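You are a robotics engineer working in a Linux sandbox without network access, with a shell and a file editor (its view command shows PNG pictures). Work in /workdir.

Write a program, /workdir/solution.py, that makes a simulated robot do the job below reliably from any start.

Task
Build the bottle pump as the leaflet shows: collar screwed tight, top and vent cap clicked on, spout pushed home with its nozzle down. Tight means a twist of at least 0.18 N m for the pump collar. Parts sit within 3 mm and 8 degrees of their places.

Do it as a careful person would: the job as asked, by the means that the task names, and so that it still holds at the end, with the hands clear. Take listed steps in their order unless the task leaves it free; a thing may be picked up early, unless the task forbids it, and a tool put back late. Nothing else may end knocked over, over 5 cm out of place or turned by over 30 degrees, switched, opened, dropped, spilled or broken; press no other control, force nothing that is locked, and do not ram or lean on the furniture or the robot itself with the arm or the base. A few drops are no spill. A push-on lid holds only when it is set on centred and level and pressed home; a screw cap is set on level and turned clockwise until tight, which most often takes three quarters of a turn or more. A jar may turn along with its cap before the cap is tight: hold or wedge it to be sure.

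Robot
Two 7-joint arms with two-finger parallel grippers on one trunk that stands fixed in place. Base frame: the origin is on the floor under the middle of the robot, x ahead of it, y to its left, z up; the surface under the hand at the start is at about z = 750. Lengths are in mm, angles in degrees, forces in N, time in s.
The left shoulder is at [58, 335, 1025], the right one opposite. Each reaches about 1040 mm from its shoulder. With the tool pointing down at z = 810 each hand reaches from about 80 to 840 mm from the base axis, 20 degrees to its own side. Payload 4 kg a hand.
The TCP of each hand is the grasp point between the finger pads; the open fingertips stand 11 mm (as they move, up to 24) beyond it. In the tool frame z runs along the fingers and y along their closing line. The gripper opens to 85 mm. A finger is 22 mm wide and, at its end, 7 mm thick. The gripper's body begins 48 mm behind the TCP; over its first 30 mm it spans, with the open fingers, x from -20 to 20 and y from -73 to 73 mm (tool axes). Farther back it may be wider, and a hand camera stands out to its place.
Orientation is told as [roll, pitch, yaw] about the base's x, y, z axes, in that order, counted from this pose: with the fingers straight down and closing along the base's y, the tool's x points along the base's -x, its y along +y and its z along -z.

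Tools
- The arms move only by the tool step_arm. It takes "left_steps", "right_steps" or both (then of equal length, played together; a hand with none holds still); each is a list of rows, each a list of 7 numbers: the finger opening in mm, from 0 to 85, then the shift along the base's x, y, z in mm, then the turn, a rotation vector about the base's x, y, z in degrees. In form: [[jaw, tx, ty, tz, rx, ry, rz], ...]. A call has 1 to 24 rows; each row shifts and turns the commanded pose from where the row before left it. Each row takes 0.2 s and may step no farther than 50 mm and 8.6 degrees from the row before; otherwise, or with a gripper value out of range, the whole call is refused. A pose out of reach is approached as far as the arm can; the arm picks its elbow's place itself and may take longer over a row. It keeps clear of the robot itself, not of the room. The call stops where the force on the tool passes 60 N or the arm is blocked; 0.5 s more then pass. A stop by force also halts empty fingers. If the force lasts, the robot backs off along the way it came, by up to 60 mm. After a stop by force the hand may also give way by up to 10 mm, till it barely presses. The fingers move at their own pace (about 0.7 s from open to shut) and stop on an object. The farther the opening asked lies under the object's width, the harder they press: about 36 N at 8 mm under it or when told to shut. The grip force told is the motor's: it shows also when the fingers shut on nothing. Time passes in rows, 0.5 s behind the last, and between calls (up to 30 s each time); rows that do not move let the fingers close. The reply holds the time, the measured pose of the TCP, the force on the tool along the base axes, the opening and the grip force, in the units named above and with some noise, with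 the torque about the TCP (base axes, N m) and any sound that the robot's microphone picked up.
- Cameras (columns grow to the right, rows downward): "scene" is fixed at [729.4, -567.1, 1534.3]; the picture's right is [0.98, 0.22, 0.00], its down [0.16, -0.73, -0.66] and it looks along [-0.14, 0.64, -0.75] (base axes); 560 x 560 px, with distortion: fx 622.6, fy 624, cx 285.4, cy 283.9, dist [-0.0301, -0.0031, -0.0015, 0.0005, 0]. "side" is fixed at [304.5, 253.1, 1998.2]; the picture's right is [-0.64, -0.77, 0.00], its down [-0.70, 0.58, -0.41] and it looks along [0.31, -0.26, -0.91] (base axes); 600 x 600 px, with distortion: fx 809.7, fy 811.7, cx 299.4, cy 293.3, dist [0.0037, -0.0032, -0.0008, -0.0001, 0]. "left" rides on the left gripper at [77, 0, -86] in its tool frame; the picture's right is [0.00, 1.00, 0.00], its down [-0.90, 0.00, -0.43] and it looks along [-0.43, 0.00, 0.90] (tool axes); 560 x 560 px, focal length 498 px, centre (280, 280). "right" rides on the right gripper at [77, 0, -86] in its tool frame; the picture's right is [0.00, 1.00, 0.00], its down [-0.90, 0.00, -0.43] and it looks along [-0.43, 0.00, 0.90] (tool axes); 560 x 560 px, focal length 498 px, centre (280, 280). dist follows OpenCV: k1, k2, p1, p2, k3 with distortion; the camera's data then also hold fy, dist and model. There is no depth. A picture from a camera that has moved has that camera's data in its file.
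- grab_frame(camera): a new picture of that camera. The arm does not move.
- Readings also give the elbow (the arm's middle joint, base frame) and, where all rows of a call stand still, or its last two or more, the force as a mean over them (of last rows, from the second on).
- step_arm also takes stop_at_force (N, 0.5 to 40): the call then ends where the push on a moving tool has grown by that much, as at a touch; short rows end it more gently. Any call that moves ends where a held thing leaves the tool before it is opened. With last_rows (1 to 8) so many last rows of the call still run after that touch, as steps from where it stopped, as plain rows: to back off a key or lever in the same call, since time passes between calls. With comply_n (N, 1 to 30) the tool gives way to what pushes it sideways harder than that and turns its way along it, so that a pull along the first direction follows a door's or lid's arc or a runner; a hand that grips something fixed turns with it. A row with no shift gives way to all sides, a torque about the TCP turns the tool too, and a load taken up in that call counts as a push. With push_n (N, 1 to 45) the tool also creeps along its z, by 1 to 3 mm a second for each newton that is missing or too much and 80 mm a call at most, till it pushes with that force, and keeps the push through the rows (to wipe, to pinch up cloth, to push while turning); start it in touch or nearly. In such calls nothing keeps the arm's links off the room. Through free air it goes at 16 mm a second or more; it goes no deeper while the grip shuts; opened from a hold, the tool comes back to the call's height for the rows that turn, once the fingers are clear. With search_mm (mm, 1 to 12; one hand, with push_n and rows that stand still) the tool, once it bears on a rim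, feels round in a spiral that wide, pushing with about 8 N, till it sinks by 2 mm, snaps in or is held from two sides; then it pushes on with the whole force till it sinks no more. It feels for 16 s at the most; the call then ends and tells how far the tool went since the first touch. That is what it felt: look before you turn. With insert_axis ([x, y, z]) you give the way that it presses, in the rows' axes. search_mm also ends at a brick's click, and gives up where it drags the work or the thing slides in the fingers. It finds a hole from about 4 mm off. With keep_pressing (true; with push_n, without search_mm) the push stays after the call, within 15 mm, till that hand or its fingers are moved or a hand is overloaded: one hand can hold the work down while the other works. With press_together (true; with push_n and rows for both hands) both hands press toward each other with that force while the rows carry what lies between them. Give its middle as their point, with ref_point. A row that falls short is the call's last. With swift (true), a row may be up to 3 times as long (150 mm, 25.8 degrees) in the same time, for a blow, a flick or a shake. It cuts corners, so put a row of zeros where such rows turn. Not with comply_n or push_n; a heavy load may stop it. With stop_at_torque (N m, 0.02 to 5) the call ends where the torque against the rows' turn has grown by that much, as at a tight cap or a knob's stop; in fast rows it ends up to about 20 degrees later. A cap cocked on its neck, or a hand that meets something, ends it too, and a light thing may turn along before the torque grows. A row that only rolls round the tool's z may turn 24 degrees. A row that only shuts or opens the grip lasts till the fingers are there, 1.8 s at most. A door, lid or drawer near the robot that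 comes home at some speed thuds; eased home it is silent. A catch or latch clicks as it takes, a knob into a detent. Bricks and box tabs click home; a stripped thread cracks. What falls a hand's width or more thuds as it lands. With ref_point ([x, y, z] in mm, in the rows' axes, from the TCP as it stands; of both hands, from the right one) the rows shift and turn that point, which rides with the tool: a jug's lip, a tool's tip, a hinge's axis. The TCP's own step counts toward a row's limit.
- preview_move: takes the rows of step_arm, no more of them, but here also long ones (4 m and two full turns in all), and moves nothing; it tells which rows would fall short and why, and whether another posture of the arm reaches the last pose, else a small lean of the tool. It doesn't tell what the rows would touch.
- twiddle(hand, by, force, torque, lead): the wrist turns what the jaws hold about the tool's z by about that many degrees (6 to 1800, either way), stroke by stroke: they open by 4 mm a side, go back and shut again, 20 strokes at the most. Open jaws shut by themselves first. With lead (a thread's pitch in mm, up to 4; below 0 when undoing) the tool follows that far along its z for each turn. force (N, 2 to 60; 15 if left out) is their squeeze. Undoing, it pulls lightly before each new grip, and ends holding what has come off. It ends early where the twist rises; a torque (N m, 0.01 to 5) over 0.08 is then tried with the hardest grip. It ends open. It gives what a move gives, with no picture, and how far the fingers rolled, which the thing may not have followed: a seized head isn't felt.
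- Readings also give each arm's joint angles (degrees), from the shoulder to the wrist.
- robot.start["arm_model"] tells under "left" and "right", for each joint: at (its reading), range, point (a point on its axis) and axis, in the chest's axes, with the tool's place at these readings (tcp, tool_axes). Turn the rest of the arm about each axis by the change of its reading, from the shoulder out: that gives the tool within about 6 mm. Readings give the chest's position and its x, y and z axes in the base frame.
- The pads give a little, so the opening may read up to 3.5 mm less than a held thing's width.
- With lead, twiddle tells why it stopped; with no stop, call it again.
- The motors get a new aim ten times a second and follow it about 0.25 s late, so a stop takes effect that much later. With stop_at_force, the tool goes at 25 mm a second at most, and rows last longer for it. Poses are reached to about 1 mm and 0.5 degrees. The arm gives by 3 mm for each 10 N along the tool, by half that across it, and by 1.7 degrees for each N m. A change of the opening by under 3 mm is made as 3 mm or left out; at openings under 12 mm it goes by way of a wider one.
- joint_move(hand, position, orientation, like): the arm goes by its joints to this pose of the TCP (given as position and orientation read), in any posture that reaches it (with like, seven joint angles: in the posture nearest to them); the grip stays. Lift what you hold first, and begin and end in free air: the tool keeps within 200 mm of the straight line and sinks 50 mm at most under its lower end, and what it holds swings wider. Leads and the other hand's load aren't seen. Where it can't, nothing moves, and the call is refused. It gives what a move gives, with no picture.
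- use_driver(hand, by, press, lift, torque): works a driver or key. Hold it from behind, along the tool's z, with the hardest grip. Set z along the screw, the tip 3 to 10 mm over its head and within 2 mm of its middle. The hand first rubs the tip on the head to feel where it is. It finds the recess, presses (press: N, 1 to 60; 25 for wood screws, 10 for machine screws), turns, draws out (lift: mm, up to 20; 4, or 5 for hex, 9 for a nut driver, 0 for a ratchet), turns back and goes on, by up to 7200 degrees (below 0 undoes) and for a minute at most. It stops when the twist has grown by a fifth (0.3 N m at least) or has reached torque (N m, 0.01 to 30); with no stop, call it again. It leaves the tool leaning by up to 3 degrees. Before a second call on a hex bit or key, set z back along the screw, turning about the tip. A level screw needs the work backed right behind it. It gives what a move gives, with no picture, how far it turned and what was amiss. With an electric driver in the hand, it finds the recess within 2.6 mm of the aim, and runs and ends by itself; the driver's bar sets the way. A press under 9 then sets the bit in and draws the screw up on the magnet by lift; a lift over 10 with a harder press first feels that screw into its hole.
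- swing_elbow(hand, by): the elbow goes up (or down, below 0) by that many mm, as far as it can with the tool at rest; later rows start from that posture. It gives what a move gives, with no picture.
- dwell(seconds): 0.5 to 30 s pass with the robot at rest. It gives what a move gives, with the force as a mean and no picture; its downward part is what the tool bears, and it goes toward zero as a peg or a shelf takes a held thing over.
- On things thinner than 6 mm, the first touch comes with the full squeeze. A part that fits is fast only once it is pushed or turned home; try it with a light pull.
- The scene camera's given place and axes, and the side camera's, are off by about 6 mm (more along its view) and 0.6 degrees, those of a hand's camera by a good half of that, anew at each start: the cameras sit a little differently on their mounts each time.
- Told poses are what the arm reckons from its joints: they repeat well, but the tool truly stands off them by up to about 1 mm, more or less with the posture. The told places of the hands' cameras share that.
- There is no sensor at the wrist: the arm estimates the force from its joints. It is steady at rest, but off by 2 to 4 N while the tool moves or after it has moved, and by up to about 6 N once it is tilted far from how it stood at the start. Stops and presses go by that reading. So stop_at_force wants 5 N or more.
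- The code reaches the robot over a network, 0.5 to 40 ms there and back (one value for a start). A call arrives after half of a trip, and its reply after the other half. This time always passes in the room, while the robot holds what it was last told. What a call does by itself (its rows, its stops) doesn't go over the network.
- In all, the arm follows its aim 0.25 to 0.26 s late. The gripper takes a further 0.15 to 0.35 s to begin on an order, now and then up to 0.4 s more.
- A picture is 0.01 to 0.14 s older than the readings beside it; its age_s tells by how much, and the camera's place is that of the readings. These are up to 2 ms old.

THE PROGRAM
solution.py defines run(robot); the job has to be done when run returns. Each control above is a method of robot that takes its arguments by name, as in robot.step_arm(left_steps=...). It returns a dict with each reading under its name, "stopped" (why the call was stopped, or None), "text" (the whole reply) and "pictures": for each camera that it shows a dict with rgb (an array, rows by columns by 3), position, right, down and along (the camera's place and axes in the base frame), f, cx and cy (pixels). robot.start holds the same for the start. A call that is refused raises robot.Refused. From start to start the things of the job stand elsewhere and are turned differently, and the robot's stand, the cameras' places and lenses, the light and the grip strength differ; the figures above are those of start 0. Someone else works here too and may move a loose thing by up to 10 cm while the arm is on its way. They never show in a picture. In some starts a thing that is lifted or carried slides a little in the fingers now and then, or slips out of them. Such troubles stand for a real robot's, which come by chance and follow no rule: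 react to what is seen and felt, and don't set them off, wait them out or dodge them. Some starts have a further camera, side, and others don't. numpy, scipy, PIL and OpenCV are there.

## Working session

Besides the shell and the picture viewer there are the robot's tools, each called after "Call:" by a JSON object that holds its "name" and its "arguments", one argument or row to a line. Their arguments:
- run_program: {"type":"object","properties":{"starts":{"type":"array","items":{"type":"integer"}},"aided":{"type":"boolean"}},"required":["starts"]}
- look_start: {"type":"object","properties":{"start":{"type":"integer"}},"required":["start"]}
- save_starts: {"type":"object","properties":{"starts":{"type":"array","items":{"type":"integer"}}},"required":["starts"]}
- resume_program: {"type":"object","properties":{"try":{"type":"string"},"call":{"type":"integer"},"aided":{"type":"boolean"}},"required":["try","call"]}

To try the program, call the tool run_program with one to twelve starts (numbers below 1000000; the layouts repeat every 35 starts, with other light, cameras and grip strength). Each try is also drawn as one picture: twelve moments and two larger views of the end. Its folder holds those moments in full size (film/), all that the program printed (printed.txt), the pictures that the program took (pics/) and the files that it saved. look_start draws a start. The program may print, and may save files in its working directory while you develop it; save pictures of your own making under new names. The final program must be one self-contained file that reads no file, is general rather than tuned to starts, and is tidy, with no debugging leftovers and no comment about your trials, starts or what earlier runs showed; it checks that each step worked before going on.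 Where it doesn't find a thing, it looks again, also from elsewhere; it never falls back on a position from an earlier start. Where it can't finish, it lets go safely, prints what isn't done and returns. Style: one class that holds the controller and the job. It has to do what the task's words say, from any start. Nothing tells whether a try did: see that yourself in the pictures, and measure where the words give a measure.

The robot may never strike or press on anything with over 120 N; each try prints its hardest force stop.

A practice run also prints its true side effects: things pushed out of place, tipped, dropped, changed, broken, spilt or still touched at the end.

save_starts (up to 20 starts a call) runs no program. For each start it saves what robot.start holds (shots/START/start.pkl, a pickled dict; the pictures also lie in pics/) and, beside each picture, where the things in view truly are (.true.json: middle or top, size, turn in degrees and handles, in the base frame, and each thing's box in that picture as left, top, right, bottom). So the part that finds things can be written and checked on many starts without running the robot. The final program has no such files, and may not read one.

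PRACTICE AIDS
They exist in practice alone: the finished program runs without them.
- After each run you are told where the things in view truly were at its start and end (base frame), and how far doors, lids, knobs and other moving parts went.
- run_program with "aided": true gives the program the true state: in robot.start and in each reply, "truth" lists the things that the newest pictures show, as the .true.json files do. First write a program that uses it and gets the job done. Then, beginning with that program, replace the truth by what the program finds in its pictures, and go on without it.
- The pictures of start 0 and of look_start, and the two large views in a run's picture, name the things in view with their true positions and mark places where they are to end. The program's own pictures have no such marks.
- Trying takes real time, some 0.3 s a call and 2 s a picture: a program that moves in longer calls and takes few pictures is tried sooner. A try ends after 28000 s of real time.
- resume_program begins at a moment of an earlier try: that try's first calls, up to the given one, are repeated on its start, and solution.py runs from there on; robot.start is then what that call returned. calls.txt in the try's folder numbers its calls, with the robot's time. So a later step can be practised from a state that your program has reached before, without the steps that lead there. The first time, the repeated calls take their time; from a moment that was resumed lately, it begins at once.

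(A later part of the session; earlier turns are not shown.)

```bash
cd /workdir && cat src/a_geom.py src/b_shapes.py
```

```text
"""Builds the bottle pump with two arms, guided by the cameras on the hands."""
from contextlib import suppress
from functools import lru_cache, partial
from heapq import heapify, heappop, heappush
from itertools import product
from types import SimpleNamespace as Record

import cv2
import numpy as np
from scipy.optimize import least_squares
from scipy.spatial.transform import Rotation

X, Y, Z = np.eye(3)
DOWN = np.diag([-1.0, 1.0, -1.0])
TABLE = 750.2
WORKSPACE = ((200, -550), (1000, 650))


# ------------------------------------------------------------------ geometry

def unit(v):
    return v / (np.linalg.norm(v, axis=-1, keepdims=True) + 1e-12)


def turn(vector):
    """Rotation matrix of a rotation vector in degrees."""
    return cv2.Rodrigues(np.radians(np.asarray(vector, float)))[0]


def turn_of(R):
    return Rotation.from_matrix(R).as_rotvec(degrees=True)


def angle(a, b):
    return np.degrees(np.arccos(np.clip(unit(a) @ unit(b), -1, 1)))


def swing(a, b):
    """The least rotation that takes direction a to direction b."""
    return turn(unit(np.cross(a, b)) * angle(a, b))


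def bearing(v):
    return np.degrees(np.arctan2(v[1], v[0]))


def wrap(degrees):
    return (degrees + 180) % 360 - 180


def pose(t=(0, 0, 0), R=np.eye(3)):
    T = np.eye(4)
    T[:3, :3], T[:3, 3] = R, t
    return T


def inverse(T):
    return pose(-T[:3, :3].T @ T[:3, 3], T[:3, :3].T)


def apply(T, points):
    return np.asarray(points, float) @ T[:3, :3].T + T[:3, 3]


def shifted(T, by):
    return pose(T[:3, 3] + by, T[:3, :3])


def upright(T):
    """The pose stood straight on the table."""
    return pose(np.r_[T[:2, 3], TABLE], turn(Z * bearing(T[:3, 0])))


def tool_axes(yaw, lean=0.0, roll=0.0):
    """Fingers down and the camera toward -x, then rolled, leaned about the closing line and yawed."""
    return turn(Z * yaw) @ turn(Y * lean) @ turn(X * roll) @ DOWN


def fingertip(opening):
    """How far the fingertips stand beyond the TCP; the fingers swing on 57 mm links."""
    return np.sqrt(57.15 ** 2 - (opening / 2 - 5) ** 2) - 32.6


# -------------------------------------------------------------------- shapes
# A shape is a list of solids (turned profiles and boxes), each with its own frame and colour.

CELL = 0.2


def turned(profile, colour, frame=pose(), ends=True):
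    """Solid of revolution about z; the closed (r, z) profile runs counter-clockwise."""
    p = np.array(profile, float)
    low = np.array([0, p[:, 1].min() - 1])
    size = ((p.max(0) + 1 - low) / CELL).astype(int) + 2
    grid = np.zeros(size[::-1], np.uint8)
    cv2.fillPoly(grid, [np.round((p - low) / CELL * 16).astype(np.int32)], 1, shift=4)
    grid = cv2.erode(grid, np.ones((3, 3), np.uint8)).astype(bool)
    return Record(profile=p, low=low, grid=grid, colour=colour, frame=frame, ends=ends, wire=None)


def rod(radius, z0, z1, colour, frame=pose(), ends=True):
    return turned([(0, z0), (radius, z0), (radius, z1), (0, z1)], colour, frame, ends)


def box(low, high, colour, frame=pose()):
    return Record(profile=None, low=np.minimum(low, high), high=np.maximum(low, high), colour=colour, frame=frame, wire=None)


def coil():
    """The spring: a tube to the fingers, seven turns of wire to the eye."""
    solid = turned([(12.5, 0), (14.2, 0), (14.2, 40), (12.5, 40)], "wire")
    t = np.linspace(0, 7, 421)
    solid.wire = np.c_[13.3 * np.cos(2 * np.pi * t), 13.3 * np.sin(2 * np.pi * t),
                       np.interp(t, [0, 1, 6, 7], [0.6, 2.1, 37.9, 39.4])]
    solid.grid[:] = False
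    return solid


def contains(solid, points):
    q = apply(inverse(solid.frame), points)
    if solid.profile is None:
        return np.all((q > solid.low + CELL) & (q < solid.high - CELL), axis=-1)
    rows, cols = solid.grid.shape
    i = np.clip((q[..., 2] - solid.low[1]) / CELL + 0.5, 0, rows - 1).astype(int)
    j = np.minimum(np.hypot(q[..., 0], q[..., 1]) / CELL + 0.5, cols - 1).astype(int)
    return solid.grid[i, j]


def solid_edges(solid, eye, gap):
    """Points and tangents on the outlines and sharp creases that a solid shows to the eye."""
    points, tangents = [np.zeros((0, 3))], [np.zeros((0, 3))]

    def line(a, b):
        n = int(np.linalg.norm(b - a) / gap)
        points.append(a + np.outer((np.arange(n) + 0.5) / max(n, 1), b - a))
        tangents.append(np.tile(unit(b - a), (n, 1)))

    eye = apply(inverse(solid.frame), eye)
    if solid.wire is not None:
        every = slice(None, None, int(gap) + 1)
        middle, run = solid.wire[every], unit(np.gradient(solid.wire, axis=0))[every]
        points += [middle + s * unit(np.cross(run, eye - middle)) for s in (-0.8, 0.8)]
        tangents += [run, run]
    elif solid.profile is None:
        for k in range(3):
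            for first in (solid.low, solid.high):
                for second in (solid.low, solid.high):
                    a = np.roll([solid.low[k], first[(k + 1) % 3], second[(k + 2) % 3]], k).astype(float)
                    line(a, a + np.eye(3)[k] * (solid.high - solid.low)[k])
    else:
        p = solid.profile
        run = unit(np.roll(p, -1, 0) - p)
        normal = np.c_[run[:, 1], -run[:, 0]]
        rho, phi = np.hypot(eye[0], eye[1]) + 1e-9, np.arctan2(eye[1], eye[0])
        for k, (r, z) in enumerate(p):
            if r == 0:
                continue
            if solid.ends:
                th = np.linspace(0, 2 * np.pi, int(2 * np.pi * r / gap) + 6, endpoint=False)
                before, after = (n[0] * (rho * np.cos(th - phi) - r) + n[1] * (eye[2] - z) > 0
                                 for n in (normal[k - 1], normal[k]))
                th = th[(before != after) | (before & after & (run[k - 1] @ run[k] < 0.72))]
                points.append(np.c_[r * np.cos(th), r * np.sin(th), np.full(len(th), z)])
                tangents.append(np.c_[-np.sin(th), np.cos(th), np.zeros(len(th))])
            if normal[k, 0] > 0.1:
                c = (r - normal[k, 1] * (eye[2] - z) / normal[k, 0]) / rho
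                if abs(c) < 1:
                    for th in (phi + np.arccos(c), phi - np.arccos(c)):
                        line(*(np.array([a * np.cos(th), a * np.sin(th), b]) for a, b in (p[k], p[(k + 1) % len(p)])))
    return apply(solid.frame, np.vstack(points)), np.vstack(tangents) @ solid.frame[:3, :3].T


def solid_points(solid, gap):
    """Points all over the surface of a solid."""
    if solid.profile is None:
        spans = [np.linspace(a, b, int((b - a) / gap) + 2) for a, b in zip(solid.low, solid.high)]
        return apply(solid.frame, np.stack(np.meshgrid(*spans), -1).reshape(-1, 3))
    rings = []
    for a, b in zip(solid.profile, np.roll(solid.profile, -1, 0)):
        for r, z in np.linspace(a, b, int(np.linalg.norm(b - a) / gap) + 1, endpoint=False):
            th = np.linspace(0, 2 * np.pi, int(2 * np.pi * r / gap) + 1, endpoint=False)
            rings.append(np.c_[r * np.cos(th), r * np.sin(th), np.full(len(th), z)])
    return apply(solid.frame, np.vstack(rings))


def painted_points(shape, gap=2.0):
    """Surface points of a shape, and their colours."""
    clouds = [solid_points(solid, gap) for solid in shape]
    return np.vstack(clouds), np.repeat([solid.colour for solid in shape], [len(c) for c in clouds])


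@lru_cache(None)
def surface(name, gap=2.0):
    return painted_points(SHAPES[name], gap)


@lru_cache(None)
def finger_shape(opening):
    """The two pads first, then boxes round the fingers and knuckles behind them."""
    a, tip = opening / 2, fingertip(opening)
    return [box((-w, s * (a + y0), tip - z0), (w, s * (a + y1), tip - z1), "dark")
            for w, y0, y1, z0, z1 in ((11, 0, 7.5, 37.5, 0), (8, 7, 15, 40, 5), (14, 2, 24, 48, 35), (20, 2, 45, 75, 42))
            for s in (-1, 1)]


def spout_shape():
    """The plug's end is the origin; the tube runs along x and the nozzle points along -z."""
    along_x = pose(R=turn(Y * 90))
    bend = [np.array([91 + 11.5 * np.sin(a), 0, 11.5 * (np.cos(a) - 1)]) for a in np.radians([0, 30, 60, 90])]
    return ([rod(5.9, 0, 91, "white", along_x), rod(9, 25, 31, "blue", along_x),
             turned([(0, -34), (5.5, -34), (7.5, -29), (7.5, -19.5), (0, -19.5)], "blue", pose((102.5, 0, 0))),
             rod(5.9, -20, -11.5, "white", pose((102.5, 0, 0)), False)]
            + [rod(5.9, -1, np.linalg.norm(b - a) + 1, "white", pose(a, swing(Z, b - a)), False)
               for a, b in zip(bend, bend[1:])])


OUTLET = pose((50.1, 0, 58))
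TRAY_FLOOR = 4.8
PEG = np.array([-44.0, 0.0, 58.0])
SHAPES = {
    "body": [turned([(0, 40), (25, 40), (25, 92), (22.4, 92), (21.4, 91), (21.4, 78), (11, 78), (11, 88), (8.4, 88),
                     (7.4, 87), (7.4, 66), (0, 66)], "white"),
             turned([(0, 0), (35.9, 0), (33, 30), (25, 40), (0, 40)], "blue"),
             turned([(6.4, -27), (9.4, -27), (9.4, 0), (8.2, 0), (6.4, -1.8)], "white", OUTLET @ pose(R=turn(Y * 90))),
             box((-52.4, -8.6, 46.6), (-22, 8.6, 57.6), "white"),
             rod(4, 0, 7, "white", pose(PEG))],
    "vent cap": [turned([(0, 9), (4.2, 9), (4.2, 0), (8, 0), (8, 15.5), (6.5, 18), (0, 18)], "orange")],
    "valve": [turned([(0, 0), (5, 0), (7, 2), (7, 11.3), (4.9, 11.3), (4.9, 20.5), (7, 20.5), (7, 31), (6, 32), (0, 32)], "green")],
    "spring": [coil()],
    "spring cap": [turned([(0, 0), (9.8, 0), (11.3, 1.5), (11.3, 6), (15, 6), (15, 14.2), (13.5, 16), (0, 16)], "dark")],
    "bellows": [turned([(0, 48), (17, 48), (17, 0), (21, 0), (21, 6), (24.5, 6), (24.5, 9), (20.5, 9), (21, 48.5),
                        (20, 50.5), (8, 50.5), (8, 56.5), (6.8, 57.7), (0, 57.7)], "white")],
    "collar": [turned([(25.5, 0), (29, 0), (29, 16.6), (27.6, 18), (22.3, 18), (22.3, 15), (25.5, 15)], "blue")],
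    "top": [turned([(0, 0), (26, 0), (26, 16), (24.8, 19.5), (22.3, 23), (12, 23.8), (0, 24)], "blue")],
    "spout": spout_shape(),
    "tray": [box((-260, -120, 0), (260, 120, TRAY_FLOOR), "grey")]
            + [box((-246, s * 117, 0), (246, s * 120, 9.7), "grey") for s in (-1, 1)]
            + [box((s * 257, -106, 0), (s * 260, 106, 9.7), "grey") for s in (-1, 1)]
            + [box((x - 3.5, 59.5, 0), (x + 3.5, 83, 45.7), "grey") for x in (-207, -140)]
            + [turned([(7.3, 0), (11.5, 0), (11.5, 17), (7.3, 17)], "grey", pose((-205, -75, 0)))],
    "leaflet": [box((-210, 0, 0), (210, 1, 328), "white", pose(R=turn(X * -36)))],
}
```

```bash
cd /workdir && cat src/d_find.py
```

```text
# ------------------------------------------------------------ finding things

TINTS = {"grey": (-0.05, 0.01), "wood": (0.05, -0.28), "orange": (0.53, -0.67), "green": (-0.68, -0.44), "blue": (-0.41, 0.49)}
TWO_ENDED = ("vent cap", "valve", "spring cap", "bellows", "collar", "top")


def colour_map(view, colour):
    """From 0 to 1: how well each pixel suits a colour. "open" marks what the hand leaves in sight."""
    if colour not in view.maps:
        level = np.log(view.image + 8)
        tint = level[..., ::2] - level[..., 1:2]
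        few, plain = tint[::8, ::8].reshape(-1, 1, 2), np.array([TINTS["grey"], TINTS["wood"]])
        cast = np.zeros(2)
        for _ in range(3):
            nearest = np.argmin(((few - cast - plain) ** 2).sum(2), 1)
            cast = np.median(few[:, 0] - plain[nearest], axis=0)
        odds = {name: np.exp(-((tint - np.float32(cast + t)) ** 2).sum(2) / 0.04) + 1e-20 for name, t in TINTS.items()}
        total = sum(odds.values())
        maps = {name: odd / total for name, odd in odds.items()}
        light = level[..., 2] - np.median(level[..., 2])
        maps["white"] = maps["grey"] * np.clip(light / 0.45, 0, 1)
        maps["dark"] = maps["grey"] * np.clip(-light / 0.55, 0, 1)
        size = int(1.6 * view.f / max(view.camera[2, 3] - TABLE - 40, 60)) * 2 + 3
        disc = cv2.getStructuringElement(cv2.MORPH_ELLIPSE, (size, size))
        thin = cv2.morphologyEx(level[..., 2], cv2.MORPH_CLOSE, disc) - cv2.morphologyEx(level[..., 2], cv2.MORPH_OPEN, disc)
        maps["wire"] = (maps["grey"] + maps["wood"]) * np.clip((thin - np.median(thin)) / 0.25, 0, 1)
        maps["open"] = np.ones(light.shape, np.float32)
        for boxes, T in view.blockers:
            for solid in boxes:
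                corners = project(view, apply(T, solid_points(solid, 999)))
                cv2.fillConvexPoly(maps["open"], cv2.convexHull(corners.astype(np.int32)), 0)
        maps["open"] = cv2.erode(maps["open"], np.ones((25, 25)))
        view.maps.update(maps)
    return view.maps[colour]


def colour_share(view, name, T, blockers):
    """How well the picture has the part's colour where it would show at pose T."""
    points = apply(T, surface(name, 3.0)[0])
    uv = project(view, points)
    keep = in_frame(view, uv) & ~hidden(points, view.camera[:3, 3], [(SHAPES[name], T), *view.blockers, *blockers])
    return sample(colour_map(view, SHAPES[name][0].colour), uv[keep]).sum() / max(keep.sum(), 1)


def colour_layer(views, grid, colour, height):
    """A colour map merged from several views on a level grid."""
    total, count = 0, 0
    for view in views:
        K = np.array([[view.f, 0, view.centre[0]], [0, view.f, view.centre[1]], [0, 0, 1]])
        H = K @ inverse(view.camera)[:3] @ [[grid.cell, 0, grid.low[0]], [0, grid.cell, grid.low[1]], [0, 0, height], [0, 0, 1]]
        values, seen = (cv2.warpPerspective(colour_map(view, key), H, grid.size, flags=cv2.INTER_LINEAR | cv2.WARP_INVERSE_MAP)
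                        for key in (colour, "open"))
        seen *= H[2, 0] * np.arange(grid.size[0]) + H[2, 1] * np.arange(grid.size[1])[:, None] + H[2, 2] > 0
        total, count = total + values * seen, count + seen
    return total / np.maximum(count, 0.5)


def make_grid(low, high, cell):
    return Record(low=np.array(low, float), cell=cell, size=tuple(int(n) for n in (np.array(high) - low) / cell + 1))


def cells_of(grid, points):
    """Row and column indices of the points, held within the grid."""
    cells = np.clip(np.round((points[:, :2] - grid.low) / grid.cell).astype(int), 0, np.array(grid.size) - 1)
    return cells[:, 1], cells[:, 0]


def colour_kernels(points, colours, cell):
    """Seen from above: each colour, its mean height, and a kernel that weighs its patches against their surroundings."""
    reach = (int(np.abs(points[:, :2]).max() / cell) + 6) * cell
    grid = make_grid((-reach, -reach), (reach + 0.1, reach + 0.1), cell)
    order = np.argsort(points[:, 2])
    uppermost = np.full(grid.size, -1)
    uppermost[cells_of(grid, points[order])] = order
    for colour in np.unique(colours):
        patch = (uppermost >= 0) & (colours[uppermost] == colour)
        if patch.sum() > 3:
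            distance = cv2.distanceTransform(np.uint8(~patch), cv2.DIST_L2, 3)
            halo = (distance > 1.5) & (distance < 4.5)
            yield colour, points[uppermost[patch], 2].mean(), np.float32(patch / patch.sum() - halo / halo.sum())


def colour_matches(views, grid, cloud, attitudes, taken, peaks, floor=TABLE + 2):
    """(score, pose) pairs, best first, for coloured points resting on the floor in one of the attitudes.

    Nothing is looked for where there are taken points.
    """
    blocked = np.zeros(grid.size[::-1], np.uint8)
    blocked[cells_of(grid, taken)] = 1
    free = cv2.dilate(blocked, np.ones((3, 3))) == 0
    layer = lru_cache(None)(lambda colour, height: colour_layer(views, grid, colour, height))
    found = []
    for R in attitudes:
        points = cloud[0] @ R.T
        foot = np.r_[points[:, :2].mean(0), points[:, 2].min() - floor]
        score = free * np.mean([cv2.filter2D(layer(colour, 5 * round(height / 5)), -1, kernel, borderType=cv2.BORDER_CONSTANT)
                                for colour, height, kernel in colour_kernels(points - foot, cloud[1], grid.cell)], axis=0)
        for _ in range(peaks):
            _, best, _, at = cv2.minMaxLoc(score)
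            found.append((best, pose(np.r_[grid.low + grid.cell * np.array(at), 0] - foot, R)))
            cv2.circle(score, at, int(12 / grid.cell), -1, -1)
    return sorted(found, key=lambda pair: -pair[0])


def cloud_of(places, gap=2.0):
    """Surface points of the things at their places."""
    return np.vstack([np.zeros((0, 3))] + [apply(T, surface(name, gap)[0]) for name, T in places.items()])


def middle(name):
    points = surface(name)[0]
    return (points.min(0) + points.max(0)) / 2


def stands(T):
    return angle(T[:3, 2], Z) < 35


def flipped(name, T):
    """The part in the same place with its ends swapped."""
    return T @ pose(2 * middle(name)[2] * Z, turn(X * 180))


def fit_part(views, name, T, leeway, axes, pivot, blockers=()):
    """As fit, about a pivot in the base frame; the spring's wire may begin anywhere round its axis."""
    guesses = [T @ pose(R=turn(Z * spin)) for spin in range(0, 360, 60 if name == "spring" else 360)]
    return max((fit(views, SHAPES[name], guess, leeway, axes, apply(inverse(guess), pivot), blockers) for guess in guesses),
               key=lambda pair: pair[1])


def refine(views, name, T, extras=()):
    """The pose near T of a loose part, and its support; extras are solids fitted to the part."""
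    lying, axes = abs(T[2, 2]) < 0.5, T[:3, :3]
    if name == "spring":
        leeway, axes = (4, 4, 1.5, 1, 1, 60), np.eye(3)
        if lying:
            leeway, axes = (4, 4, 1.5, 60, 1, 8), turn(Z * bearing(T[:3, 2]))
    elif name == "spout":
        leeway = (4, 4, 4, 20, 4, 6)
    else:
        tilt = 8 if lying else 3
        leeway = (4, 4, 4, tilt, tilt, 2 * tilt * (name == "body"))
    return fit(views, SHAPES[name] + list(extras), T, leeway, axes, middle(name))


def settled(views, name, T, tray):
    """The part's pose near T: flat on the table or in the tray, unless the views show it leaning on the tray's edge."""
    T, support = refine(views, name, T)
    if name == "spout" or not stands(T):
        return T
    beyond = 0 if tray is None else (np.abs(apply(inverse(tray), T[:3, 3])[:2]) - SHAPES["tray"][0].high[:2]).max()
    lift, centre = middle(name)[2] * Z, apply(T, middle(name)[2] * Z)
    sight = unit(centre - views[-1].camera[:3, 3])
    centre += sight * (TABLE + TRAY_FLOOR * (beyond < 0) + lift[2] - centre[2]) / sight[2]
    flat = pose(centre - lift, swing(T[:3, 2], Z) @ T[:3, :3])
    flat, flat_support = fit_part(views, name, flat, [2, 2, 0, 0, 0, 6], np.eye(3), centre)
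    note("flat", name, support, flat_support, "beyond %.0f" % beyond, T=flat)
    return T if abs(beyond) < PARTS[name].width / 2 + 12 and support > flat_support + 0.04 else flat


def find_furniture(views):
    """The places of the tray and of the leaflet, as far as the views show them."""
    grid, places = make_grid(*WORKSPACE, 5), {}
    headings = [turn(Z * yaw) for yaw in range(-180, 0, 2)]
    score, T = colour_matches(views, grid, surface("tray", 4.5), headings, cloud_of({}), 1, TABLE)[0]
    if score > 0.4:
        T, _ = fit(views, SHAPES["tray"][1:5], T, [3, 3, 0, 0, 0, 1])
        ends = [(fit(views, SHAPES["tray"][5:], T @ end, [2, 2, 2, 0, 0, 0])[1], T @ end) for end in (pose(), pose(R=turn(Z * 180)))]
        places["tray"] = max(ends, key=lambda pair: pair[0])[1]
    strips = np.array(list(product(range(-208, 209, 4), range(-18, 19, 4), [0])), float)
    colours = np.where(strips[:, 1] > 0, "grey", "wood")
    near_tray = np.vstack([cloud_of(places, 4.5) + (x, y, 0) for x, y in product((-20, 20), repeat=2)])
    score, T = colour_matches(views, grid, (strips, colours), headings[25:66], near_tray, 1, TABLE)[0]
    if score > 0.25:
        places["leaflet"] = fit(views, SHAPES["leaflet"], T, [3, 3, 0, 0, 0, 1])[0]
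    return places


def attitudes(name, lying=False):
    """The ways in which a part may rest: as it is laid out, or else on its side."""
    round_about = [turn(Z * yaw) for yaw in range(0, 360, 10)]
    if name == "spout":
        return [R @ turn(X * roll) for R in round_about for roll in (0, 60, 95, 120, -60, -95, -120)]
    if name == "body":
        return [R @ turn(Y * 97) @ turn(Z * spin) for R in round_about for spin in (90, -90)] if lying else round_about
    return [R @ turn(Y * 90) for R in round_about[:18]] if lying else [np.eye(3)]


def taken_by(places, name):
    """Points of the things among which a part cannot be."""
    return cloud_of({key: T for key, T in places.items() if key not in ("tray", name)})


def find_part(views, grid, name, ways, taken, floor=TABLE + 2, extras=(), either_end=False):
    """The likeliest (merit, pose) of a part that rests on the grid in one of these ways, away from the taken points."""
    matches = colour_matches(views, grid, painted_points(SHAPES[name] + list(extras)), ways, taken, 4, floor)
    results = []
    for score, T in matches[:4]:
        if score > 0.5 * matches[0][0] or not results:
            for guess in [T, flipped(name, T)][:1 + either_end]:
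                found, support = refine(views, name, guess, extras)
                results.append((np.sqrt(max(score, 0)) * support ** 2 * (0.9 if found[2, 2] < -0.7 else 1), found))
    return max(results, key=lambda pair: pair[0])


def find_stray(views, grid, name, taken, extras=()):
    """The likeliest (merit, pose) of a part that may have fallen any way up."""
    found = [find_part(views, grid, name, attitudes(name, lying), taken, extras=extras, either_end=name in TWO_ENDED)
             for lying in [False, True][:1 + (name != "spout")]]
    return max(found, key=lambda pair: pair[0] * mean_agreement(views, SHAPES[name] + list(extras), pair[1]))


def grid_around(name, T):
    points = apply(T, surface(name)[0])
    return make_grid(points.min(0)[:2] - 25, points.max(0)[:2] + 25, 2)


def find_again(views, name, T, taken):
    """(merit, pose) of a part that is expected to rest as at T."""
    return find_part(views, grid_around(name, T), name, [T[:3, :3]], taken, apply(T, surface(name)[0])[:, 2].min())


# ------------------------------------------------------------------ planning

WRIST, NEAREST, REACH = 310, 280, 726
HAND_BOXES = [box(low, high, "dark") for low, high in (((-20, -45, -80), (20, 45, -48)), ((-45, -45, -310), (45, 45, -80)),
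                                                       ((58, -22, -108), (96, 22, -68)), ((0, -45, -190), (96, 45, -140)),
                                                       ((-70, -35, -140), (0, 35, -110)))]


def part(width, tips, band, seat=(0, 0, 0), press=6, slack=3.5):
    """width: between the pads; tips: of the fingers, and band: the middle of what they can hold, above its foot;
    seat: of its foot on the body, met within slack when it is pressed down."""
    return Record(width=width, tips=tips, band=band, seat=np.array(seat, float), press=press, slack=slack)


PARTS = {
    "body": part(50, 72, 82),
    "top": part(52, 4, 8, (0, 0, 133.4), press=20, slack=1),
    "collar": part(58, 4, 8, (0, 0, 90), slack=1.5),
    "bellows": part(42, 24, 32, (0, 0, 84), press=11),
    "valve": part(14, 18, 25, (0, 0, 78)),
    "vent cap": part(16, 3, 9, PEG, press=16, slack=1),
    "spout": part(12, 0, 0),
    "spring cap": part(30, 4, 10, (0, 0, 112)),
    "spring": part(28.4, 19, 24, (0, 0, 78), slack=5),
}
SCREWED, PITCH = 81, 3
PLUG = 25
FUTILE = 100


@lru_cache(None)
def hand_points(opening):
    return np.vstack([solid_points(solid, 15) for solid in finger_shape(opening) + HAND_BOXES])


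def clearance(tool, opening, points):
    """The least gap between the hand and the points or the table."""
    q = apply(inverse(tool), points)
    gaps = [np.linalg.norm(np.maximum(np.maximum(b.low - q, q - b.high), 0), axis=1).min(initial=99)
            for b in finger_shape(opening) + HAND_BOXES]
    return min(*gaps, apply(tool, hand_points(opening))[:, 2].min() - TABLE)


def grip_pose(tips, R, width):
    """The tool's pose with the middle of the fingertips at a point."""
    return pose(tips - R[:, 2] * fingertip(width), R)


def camera_pose(target, R, distance):
    """The tool's pose with its camera facing a point."""
    return pose(target - R @ (np.array([77, 0, -86]) + distance * np.array([-0.43, 0, 0.903])), R)


def standing_grasps(name, T):
    """(cost, tool pose) of grasps from above, along the part's axis or leaning from it."""
    spec, axis = PARTS[name], T[:3, 2]
    for lean in (0, 8, -8, 16, -16, 24, -24, 32, 40):
        for extra in (0, 4):
            height = spec.tips + 11 * abs(np.sin(np.radians(lean))) + extra
            for yaw in range(0, 360, 15):
                R = swing(Z, axis) @ tool_axes(yaw, lean)
                yield abs(lean) / 8 + (lean < 0) / 2 + extra / 2, grip_pose(T[:3, 3] + axis * height, R, spec.width)


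def resting(name, R, spot):
    """The pose of a part that rests on the table in attitude R, its middle over the spot."""
    return pose(np.r_[spot - (R @ middle(name))[:2], TABLE - (surface(name, 4.0)[0] @ R[2]).min()], R)


def pitched(held, pitch):
    """The attitude of a held part that is stood upright and then pitched about the fingers' closing line."""
    axis = held[:3, 2]
    across = unit(Y - axis * axis[1])
    return turn(Y * pitch) @ np.array([np.cross(across, axis), across, axis]) @ held[:3, :3]


def fallen_grasps(name, T):
    """Grasps of a part on its side or its head; all but the futile ones can set it down a quarter turn nearer to upright."""
    spec, lying, hand = PARTS[name], abs(T[2, 2]) < 0.7, hand_points(PARTS[name].width + 11)
    yaws = bearing(T[:3, 2]) + np.arange(0, 360, 180 if lying else 45)
    for yaw, lean in product(yaws, (-44, -38, -32, -26, -13, 0, 13, 26, 46, 52, 58, 64)):
        R = tool_axes(yaw, lean)
        for depth, aside in product((2, 4, 7, 10), (0, -3, 3, -6, 6, -8, 8)):
            G = grip_pose(apply(T, Z * spec.band) + R[:, 2] * depth + R[:, 0] * aside, R, spec.width)
            if apply(G, hand)[:, 2].min() > TABLE - 1:
                held = inverse(G) @ T
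                room = max(apply(resting(name, pitched(held, pitch), (0, 0)) @ inverse(held), hand)[:, 2].min() - TABLE
                           for pitch in ([0] if lying else [90, -90]))
                yield (FUTILE if room < -1 else 1.5 * max(3 - room, 0)) + abs(aside) / 4 + (10 - depth) / 3, G


def spout_grasps(T):
    """Grasps across the tube; those near its middle, with the camera over the nozzle end, can put it in directly."""
    along = T[:3, 0]
    level = swing(unit(along * [1, 1, 0]), along)
    for flip, lean, roll in product((0, 180), (0, -10, 10, -20, 20, -30, 30), (0, 8, -8, 16, -16, 28, -28)):
        R = level @ tool_axes(bearing(along) + 180 + flip, lean, roll)
        for x, depth in product((58, 50, 68, 77, 43, 11), (11, 7, 4, 1)):
            regrasp = flip > 0 or lean > 0 or x < 50
            cost = 7 * regrasp + abs(lean) / 8 + abs(roll) / 10 + min(abs(x - 58) / 10, 2) + (11 - depth) / 3
            yield cost, grip_pose(apply(T, (x, 0, 0)) + R[:, 2] * depth, R, PARTS["spout"].width)


def tilt_and_twist(start, goal):
    """The turn that swings the tool to its new direction, and the twist about that direction which is then left."""
    tilt = swing(start[:3, 2], goal[:3, 2])
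    return turn_of(tilt), turn_of((tilt @ start[:3, :3]).T @ goal[:3, :3])[2]


def between(start, goal, pace=40.0, long_way=False):
    """Poses along the straight line; the tool swings and twists evenly."""
    tilt, twist = tilt_and_twist(start, goal)
    twist -= long_way * 360 * np.sign(twist)
    shift = goal[:3, 3] - start[:3, 3]
    n = int(max(np.linalg.norm(shift) / pace, (np.linalg.norm(tilt) + abs(twist)) / min(8.0, pace))) + 1
    return [pose(start[:3, 3] + shift * k, turn(tilt * k) @ start[:3, :3] @ turn(Z * twist * k)) for k in np.linspace(0, 1, n + 1)]


def steps_through(poses, pace=40.0):
    """(shift, turn) steps that lead through the poses."""
    fine = poses[:1] + [T for a, b in zip(poses, poses[1:]) if not np.allclose(a, b) for T in between(a, b, pace)[1:]]
    return [(b[:3, 3] - a[:3, 3], turn_of(b[:3, :3] @ a[:3, :3].T)) for a, b in zip(fine, fine[1:])]


def lifted(poses, carried, obstacles, low):
    """The poses raised till the carried points pass over the obstacles; if low, they also sink where there is room."""
    grid = make_grid(*WORKSPACE, 6)
    heights = np.full(grid.size[::-1], TABLE, np.float32)
    np.maximum.at(heights, cells_of(grid, obstacles), obstacles[:, 2])
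    heights = cv2.dilate(heights, np.ones((7, 7)))
    heights += 12 + (heights - TABLE) / 5 if low else 18
    needs = np.array([(heights[cells_of(grid, c)] - c[:, 2]).max() for c in (apply(T, carried) for T in poses)])
    ends = [0, -1] if low else slice(None)
    needs[ends] = np.maximum(needs[ends], 0)
    apart = np.abs(np.subtract.outer(np.arange(len(poses)), np.arange(len(poses))))
    return [shifted(T, Z * lift) for T, lift in zip(poses, (needs - apart * (25 if low else 12)).max(1))]
```

```bash
cd /workdir && cat src/c_vision.py; cat b.sh x2.py; cat lg; ls; ls runs | tail -20
```

```text
# -------------------------------------------------------------------- vision

def make_view(picture, mount, tool, opening):
    """A hand camera's picture with its pose (corrected by mount), edge maps and the fingers in front of it."""
    told = pose(picture["position"], np.array([picture["right"], picture["down"], picture["along"]]).T)
    image = cv2.GaussianBlur(picture["rgb"].astype(np.float32), (0, 0), 0.7)
    image *= 100 / max(np.median(image), 10)
    return Record(image=image, camera=told @ mount, f=picture["f"], centre=np.array([picture["cx"], picture["cy"]]) - 0.5,
                  tool=tool, blockers=[(finger_shape(round(opening, 1)), tool)], maps={})


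def project(view, points):
    q = (points - view.camera[:3, 3]) @ view.camera[:3, :3]
    return view.centre + view.f * q[..., :2] / np.maximum(q[..., 2:], 1)


def in_frame(view, uv, margin=3):
    return np.all((uv > margin) & (uv < np.array(view.image.shape[1::-1]) - 1 - margin), axis=-1)


def sample(image, uv):
    flat = uv.reshape(-1, 2).astype(np.float32)
    n = len(flat)
    flat = np.vstack([flat, np.zeros((-n % 1024 + 1024, 2), np.float32)]).reshape(-1, 1024, 2)
    out = cv2.remap(image, flat, None, cv2.INTER_LINEAR, borderMode=cv2.BORDER_REPLICATE)
    return out.reshape(-1, *image.shape[2:])[:n].reshape(*uv.shape[:-1], *image.shape[2:])


def hidden(points, eye, blockers):
    """Which points have one of the (shape, pose) blockers between them and the eye."""
    steps = np.r_[np.arange(0.6, 6, 0.6), np.arange(6, 100, 1.5)]
    rays = points[:, None] + unit(eye - points)[:, None] * steps[:, None]
    result = np.zeros(len(points), bool)
    for shape, T in blockers:
        local = apply(inverse(T), rays)
        for solid in shape:
            result |= contains(solid, local).any(1)
    return result


def visible_edges(view, shape, T, pixels=5.0, blockers=()):
    """Edge points of a shape at pose T that the view sees, in the shape's frame, and their picture normals."""
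    eye = view.camera[:3, 3]
    gap = pixels * np.linalg.norm(eye - T[:3, 3]) / view.f
    found = [solid_edges(solid, apply(inverse(T), eye), gap) for solid in shape]
    points, tangents = (np.vstack(part) for part in zip(*found))
    world = apply(T, points)
    uv = project(view, world)
    along = project(view, apply(T, points + 0.1 * tangents)) - uv
    keep = in_frame(view, uv)
    keep[keep] = ~hidden(world[keep], eye, [(shape, T)] + view.blockers + list(blockers))
    return points[keep], unit(along[keep])[:, ::-1] * [1, -1]


def edge_map(view, blur):
    """Colour structure tensor of the picture, relative to the local brightness."""
    if blur not in view.maps:
        level = np.log(cv2.GaussianBlur(view.image, (0, 0), 0.8) + 12)
        gx, gy = (cv2.Sobel(level, cv2.CV_32F, *d, scale=1 / 8) for d in ((1, 0), (0, 1)))
        tensor = np.dstack([(gx * gx).sum(2), (gx * gy).sum(2), (gy * gy).sum(2)])
        size = np.sqrt(tensor[..., 0] + tensor[..., 2])
        floor = max(3 * np.median(size), 0.02)
        tensor /= (size ** 2 + floor ** 2)[..., None]
        view.maps[blur] = cv2.GaussianBlur(np.dstack([tensor[..., 0] - tensor[..., 2], 2 * tensor[..., 1]]), (0, 0), blur)
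    return view.maps[blur]


def edge_agreement(view, uv, normals, blur):
    """From -1 to 1: how clearly the picture has edges at these places, lying across these normals."""
    m = sample(edge_map(view, blur), uv)
    return (m[..., 0] * (normals[:, 0] ** 2 - normals[:, 1] ** 2) + m[..., 1] * 2 * normals[:, 0] * normals[:, 1]) * in_frame(view, uv)


def mean_agreement(views, shape, T):
    seen = [(view, *visible_edges(view, shape, T)) for view in views]
    values = np.concatenate([edge_agreement(view, project(view, apply(T, points)), normals, 1.2) for view, points, normals in seen])
    return values.sum() / max(len(values), 1)


def moved(T, p, axes, centre):
    """T shifted by p[:3] along the axes and turned by p[3:] about them, round the centre."""
    R = turn(axes @ p[3:])
    return pose(centre - R @ centre + axes @ p[:3], R) @ T


def hunt(views, shape, T, leeway, axes, centre, blockers):
    """A random search, from blurred to sharp, for the pose near T at which the edges agree best."""
    random, scale = np.random.default_rng(0), views[-1].f / np.linalg.norm(centre - views[-1].camera[:3, 3])
    mean, scatter, found = np.zeros(6), np.diag(leeway), T
    for blur in (1.8, 1.4, 1.1, 0.8, 0.6, 0.5):
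        tries = mean + random.normal(size=(400, 6)) @ scatter
        turns = Rotation.from_rotvec(tries[:, 3:] @ axes.T, degrees=True).as_matrix().transpose(0, 2, 1)
        score, count = 0, 1e-9
        for view in views:
            points, normals = visible_edges(view, shape, found, 8, blockers)
            points = (apply(T, points) - centre) @ turns + (centre + tries[:, :3] @ axes.T)[:, None]
            score += edge_agreement(view, project(view, points), normals, max(round(blur * scale), 1.2)).sum(1)
            count += len(normals)
        best = tries[np.argsort(0.002 * ((tries / (leeway + 1e-6)) ** 2).sum(1) - score / count)[:30]]
        mean = best.mean(0)
        scatter, found = np.linalg.qr((best - mean) / 4.5)[1], moved(T, mean, axes, centre)
    return found


def nearest_edges(view, uv, normals, reach):
    """For each place: the offset along its normal to the likeliest edge, and how strong that is (0 to 1)."""
    offsets = np.arange(-reach - 1, reach + 1.01, 0.5)
    lines = uv[:, None] + normals[:, None] * offsets[:, None]
    side = normals[:, None, ::-1] * [1, -1]
    profile = sum(sample(view.image, lines + k * side) for k in (-1.5, 0, 1.5)) / 3
    slope = np.linalg.norm(profile[:, 2:] - profile[:, :-2], axis=2) / (profile.mean((1, 2))[:, None] + 15)
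    a, b, c = slope[:, :-2], slope[:, 1:-1], slope[:, 2:]
    strength = b ** 2 / (b ** 2 + 0.05 ** 2) * (b >= a) * (b > c)
    k = np.argmax(strength * np.sqrt(b) * np.exp(-0.5 * (offsets[2:-2] / (0.7 * reach)) ** 2), axis=1)
    a, b, c, strength = (v[np.arange(len(uv)), k] for v in (a, b, c, strength))
    return offsets[2:-2][k] + 0.25 * np.clip((a - c) / np.minimum(a - 2 * b + c, -1e-9), -1, 1), strength


def adjust(groups, spread, reaches=(5, 4, 3, 2, 2)):
    """Robust least squares of model edges against picture edges.

    Each group is (view, shape, place, blockers); place(p) gives the shape's pose for parameters p, which
    have the prior spreads given. Returns p and the share of the model's edges that the pictures bear out.
    """
    spread = np.maximum(np.asarray(spread, float), 1e-6)
    p, support = np.zeros(len(spread)), 0.0
    for reach in reaches:
        rows, gaps, strengths = [], [], []
        for view, shape, place, blockers in groups:
            points, normals = visible_edges(view, shape, place(p), blockers=blockers)
            uv = project(view, apply(place(p), points))
            gap, strength = nearest_edges(view, uv, normals, reach)
            rows.append(np.stack([((project(view, apply(place(p + 0.01 * e), points)) - uv) * normals).sum(1) / 0.01
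                                  for e in np.eye(len(p))], 1))
            gaps.append(gap)
            strengths.append(strength)
        J, gap, strength = np.vstack(rows), np.concatenate(gaps), np.concatenate(strengths)
        if len(gap) < 12:
            return p, 0.0
        step = np.zeros(len(p))
        for scale in (reach, reach / 2, reach / 3, reach / 3):
            weight = 0.5 * strength / (1 + ((gap - J @ step) / scale) ** 2) ** 2
            step = np.linalg.solve(J.T * weight @ J + np.diag(spread ** -2), J.T * weight @ gap - p / spread ** 2)
        p = p + step
        support = np.mean(strength * np.exp(-0.5 * (gap - J @ step) ** 2))
    return p, support


def fit(views, shape, T, leeway, axes=np.eye(3), pivot=(0, 0, 0), blockers=()):
    """The pose near T that suits the pictures best, and their support for it.

    leeway: the likely shifts along the axes (mm) and turns about them (degrees); pivot: in the shape's frame.
    """
    leeway = np.array(leeway, float)
    T = hunt(views, shape, T, leeway, axes, apply(T, pivot), blockers)
    place = partial(moved, T, axes=axes, centre=apply(T, pivot))
    p, support = adjust([(view, shape, place, blockers) for view in views], np.minimum(leeway, 5))
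    return place(p), support


def fit_mount(views, shape, T):
    """The correction of the camera's mount, the shape's pose and the support, from views of it standing near T."""
    told, mark = [view.camera for view in views], Z * 70
    seen = [project(view, apply(fit([view], shape, T, [7, 7, 4, 0, 0, 3])[0], mark)) for view in views]

    def misfit(p):
        gaps = [project(view, apply(T, mark) + np.r_[p[3:], 0] - view.camera[:3, :3] @ p[:3]) - uv for view, uv in zip(views, seen)]
        return np.r_[np.concatenate(gaps) / 2, p / 5]

    p = least_squares(misfit, np.zeros(5), loss="soft_l1").x
    mount, T = pose(p[:3]), shifted(T, np.r_[p[3:], 0])
    for reach in (7, 5, 4, 3, 2, 2):
        def place(p, view, k):
            shown = pose(T[:3, 3] + p[6:9] + p[10 + 3 * k:13 + 3 * k], turn(Z * p[9]) @ T[:3, :3])
            return view.camera @ inverse(pose(p[:3], turn(p[3:6]))) @ inverse(view.camera) @ shown

        for view, camera in zip(views, told):
            view.camera = camera @ mount
        groups = [(view, shape, partial(place, view=view, k=k), ()) for k, view in enumerate(views)]
        p, support = adjust(groups, [3] * 3 + [0.15] * 3 + [3, 3, 0, 3] + [0.15] * 3 * len(views), (reach,))
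        mount = mount @ pose(p[:3], turn(p[3:6]))
        T = pose(T[:3, 3] + p[6:9], turn(Z * p[9]) @ T[:3, :3])
    return mount, T, support


#!/bin/bash
cd /workdir; cat src/[a-y]_*.py devrun.py "$@" > solution.py; python3 -m py_compile solution.py
class Sab(Dev):
    def __init__(s,robot):
        super().__init__(robot); s.done=set(); s.turns=1+int(robot.start['left_position'][0])%2
    def put_on(s,name):
        if name not in s.done:
            s.done.add(name); turns=1 if name in('spring',) else s.turns
            note('SABOTAGE',name,turns)
            try:
                for k in range(turns):
                    for _ in range(3):
                        if name in s.missing: s.search(name)
                        hand,goal,_=s.plan_grasp(name,HANDS)
                        if s.inspect(hand,name,goal): break
                    s.places[name]=flipped(name,s.places[name])
                    s.grasp(name,*s.plan_grasp(name,HANDS)); s.lay_aside()
                    s.places[name]=flipped(name,s.places[name]); s.strays.add(name)
                s.missing.add(name)
            finally: note('SABOTAGE over')
        return super().put_on(name)
def run(robot):
    global _S
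    _S=Sab(robot); t=time.time(); _S.build(); print('calls',_S.ncall,'pics',_S.npic,'real %.0f cpu %.0f'%(time.time()-t,time.process_time()))
#!/bin/bash
# lg run start [from-pattern] : condensed log
f=$(ls -d /workdir/runs/*$1_start$2)/log.txt
sed -n "/${3:-STEP}/,/${4:-ZZZZ}/p" $f | grep -v -e 'no route' -e 'changed by as much' -e 'heard snap' -e 'torque grew' | sed 's/ \+/ /g; s/\[ /[/g' | cut -c1-150
H.pkl
M1.pkl
__pycache__
all.txt
b.sh
bench.py
bench2.py
dev.py
devrun.py
ds.py
dv.py
e.py
e1.py
e10.py
e11.py
e12.py
e13.py
e14.py
e15.py
e2.py
e20.py
e21.py
e22.py
e23.py
e3.py
e4.py
e5.py
e6.py
e7.py
e8.py
e9.py
ed.py
ev1.py
evg.py
evs.py
ex.py
fake.py
lg
mkplaces.py
pics
py
runs
shots
solution.py
src
src_bak3
src_bak4
src_bak5
start0
t.py
t1.py
t2.py
t3.py
util.py
v
vv.py
x1.py
x2.py
xlib.py
033_start7
033_start8
033_start9
034_start0
034_start10
034_start12
034_start14
034_start18
034_start2
034_start3
034_start8
035_start3
036_start3
037_start14
038_start11
038_start13
038_start14
038_start15
038_start16
038_start19
```

```bash
cd /workdir && cat devrun.py; ./lg 038 19 'screw the collar' | head -30
```

```text
import pickle,time,sys
np.set_printoptions(suppress=True,linewidth=200)
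_S=None; _LOG=[]; DROPS={}
def TN(name): return name if name in('vent cap','spring cap') else 'pump '+name
def note(*a,T=None,truth=None,picture=False):
    s=_S; out=[f'{x:.2f}' if isinstance(x,(float,np.floating)) else str(x) for x in a]
    if T is not None and TN(a[1]) in s.tr:
        t=s.tr[TN(a[1])]; out.append('err %s tilt %.0f/%d'%((apply(T,middle(a[1]))-t['centre']).round(1),angle(T[:3,2],Z),t['tilt']))
    elif T is not None: out.append('at %s tilt %.0f'%(apply(T,middle(a[1])).round(),angle(T[:3,2],Z)))
    if truth and TN(truth) in s.tr: out.append(str((s.tr[TN(truth)]['foot_top_z'],s.tr[TN(truth)]['yaw'])))
    line=f"[{s.ncall} p{s.npic} {s.state['time_s']:.0f}s] "+' '.join(out)
    open('log.txt','a').write(line+'\n')
    if a[0] in('TROUBLE','HEARD'): print(line[:150])
class Dev(PumpBuilder):
    def __init__(s,robot):
        super().__init__(robot); s.tr={k['name']:k for k in robot.start.get('truth') or []}; s.ncall=0; s.npic=0; s.held=set(); s.drops=None
    def call(s,control,**a):
        r=super().call(control,**a); s.ncall+=1
        if s.load: s.held.add(TN(s.load.name))
        for k in s.state.get('truth') or []:
            o=s.tr.get(k['name']); s.tr[k['name']]=k
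            if o and not(s.load and TN(s.load.name)==k['name']) and k['name'] not in map(TN,s.fitted):
                d=np.array(k['centre'])-o['centre']
                if np.linalg.norm(d)>4 and k['name'] not in s.held: note('   MOVED',k['name'],d.round(),'to',np.round(k['centre']),'tilt',k['tilt'],'yaw',o['yaw'],k['yaw'])
                s.held.discard(k['name'])
        if r: note('   stop',r[:110])
        if s.state.get('heard'): note('   heard',s.state['heard'])
        return r
    def can_play(s,h,steps):
        ok=super().can_play(h,steps); s.ncall+=bool(steps)
        if not ok: note('   no route',h)
        return ok
    def survey(s):
        super().survey()
        if 'leaflet' in s.places and 'pump leaflet' in s.tr: note('leaflet',(apply(s.places['leaflet'],[0,96.5,0])[:2]-s.tr['pump leaflet']['centre'][:2]).round())
        else: note('leaflet','leaflet' in s.places,s.tr.get('pump leaflet',{}).get('centre'))
    def look(s,hand):
        v=super().look(hand); s.npic+=1
        p=dict(s.state['pictures'][hand]); p['rgb']=cv2.imencode('.png',p['rgb'])[1]
        pickle.dump(dict(p=p,hand=hand,l={k:x for k,x in s.state.items() if k!='pictures'},tr=s.tr,mount=s.mount,places=s.places,fitted=s.fitted,load=s.load and vars(s.load)),open(f'p{s.npic:03d}.pkl','wb'))
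        return v
def run(robot):
    global _S
    _S=Dev(robot); t=time.time(); _S.build(); print('calls',_S.ncall,'pics',_S.npic,'real %.0f cpu %.0f'%(time.time()-t,time.process_time()))
[695 p92 950s] STEP screw the collar tight
[700 p93 958s] pump body 0.70 err [-1. 0.6 0.2] tilt 0/0
[704 p93 968s] steady 17.90 [-53.5, 110.4, -76.1, 133.5, 107.6, 24.6, 6.8]
[706 p94 969s] pump body 0.68 err [-0.2 0.7 0.2] tilt 0/0
[716 p94 983s] stroke 38 False [-0.15 0.22] h 90.0 ([839.0, 858.0], 145.0)
[718 p94 985s] stroke 39 False [-0.16 0.17] h 90.0 ([839.0, 858.0], 144.0)
[720 p94 987s] stroke 39 False [-0.09 0.07] h 90.0 ([839.0, 858.0], 144.0)
[722 p94 990s] stroke 39 False [-0.08 0.04] h 90.0 ([839.0, 859.0], 144.0)
[724 p94 992s] stroke 40 False [-0.17 0.07] h 90.0 ([839.0, 858.0], 143.0)
[726 p94 994s] stroke 40 False [-0.1 -0.03] h 90.0 ([839.0, 859.0], 143.0)
[728 p94 996s] stroke 40 False [-0.16 -0.03] h 90.0 ([839.0, 859.0], 142.0)
[730 p94 998s] stroke 41 False [-0.19 0.19] h 90.0 ([839.0, 859.0], 142.0)
[732 p94 1001s] stroke 41 False [-0.12 0.17] h 90.0 ([839.0, 860.0], 142.0)
[734 p94 1003s] stroke 41 False [-0.03 0.09] h 90.0 ([839.0, 860.0], 141.0)
[736 p94 1005s] stroke 42 False [-0.05 0.16] h 90.0 ([839.0, 861.0], 141.0)
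[738 p94 1007s] stroke 42 False [-0.18 0.22] h 90.0 ([839.0, 861.0], 141.0)
[740 p94 1010s] stroke 42 False [-0.17 0.16] h 90.0 ([839.0, 861.0], 140.0)
[742 p94 1012s] stroke 43 False [-0.1 0.14] h 90.0 ([839.0, 862.0], 140.0)
[744 p94 1014s] stroke 43 False [-0.12 0.15] h 90.0 ([839.0, 862.0], 140.0)
[746 p94 1016s] stroke 44 False [-0.09 0.18] h 90.0 ([839.0, 863.0], 139.0)
[748 p94 1018s] stroke 44 False [-0.1 0.16] h 90.0 ([839.0, 863.0], 139.0)
[750 p94 1021s] stroke 44 False [-0.02 0.2 ] h 90.0 ([838.0, 864.0], 139.0)
[752 p94 1023s] stroke 45 False [-0.04 0.19] h 90.0 ([838.0, 864.0], 138.0)
[754 p94 1025s] stroke 45 False [-0. 0.21] h 90.0 ([838.0, 865.0], 138.0)
[756 p94 1027s] stroke 46 False [-0.09 0.25] h 90.0 ([838.0, 865.0], 138.0)
[758 p94 1030s] stroke 46 False [-0.07 0.26] h 90.0 ([838.0, 866.0], 137.0)
[760 p94 1032s] stroke 46 False [-0.07 0.28] h 90.0 ([838.0, 866.0], 137.0)
[762 p94 1034s] stroke 47 False [-0.05 0.37] h 90.0 ([838.0, 867.0], 136.0)
[764 p94 1036s] stroke 47 False [-0.09 0.4 ] h 90.0 ([837.0, 867.0], 136.0)
[766 p94 1038s] stroke 48 False [0.03 0.33] h 90.0 ([837.0, 868.0], 136.0)
```

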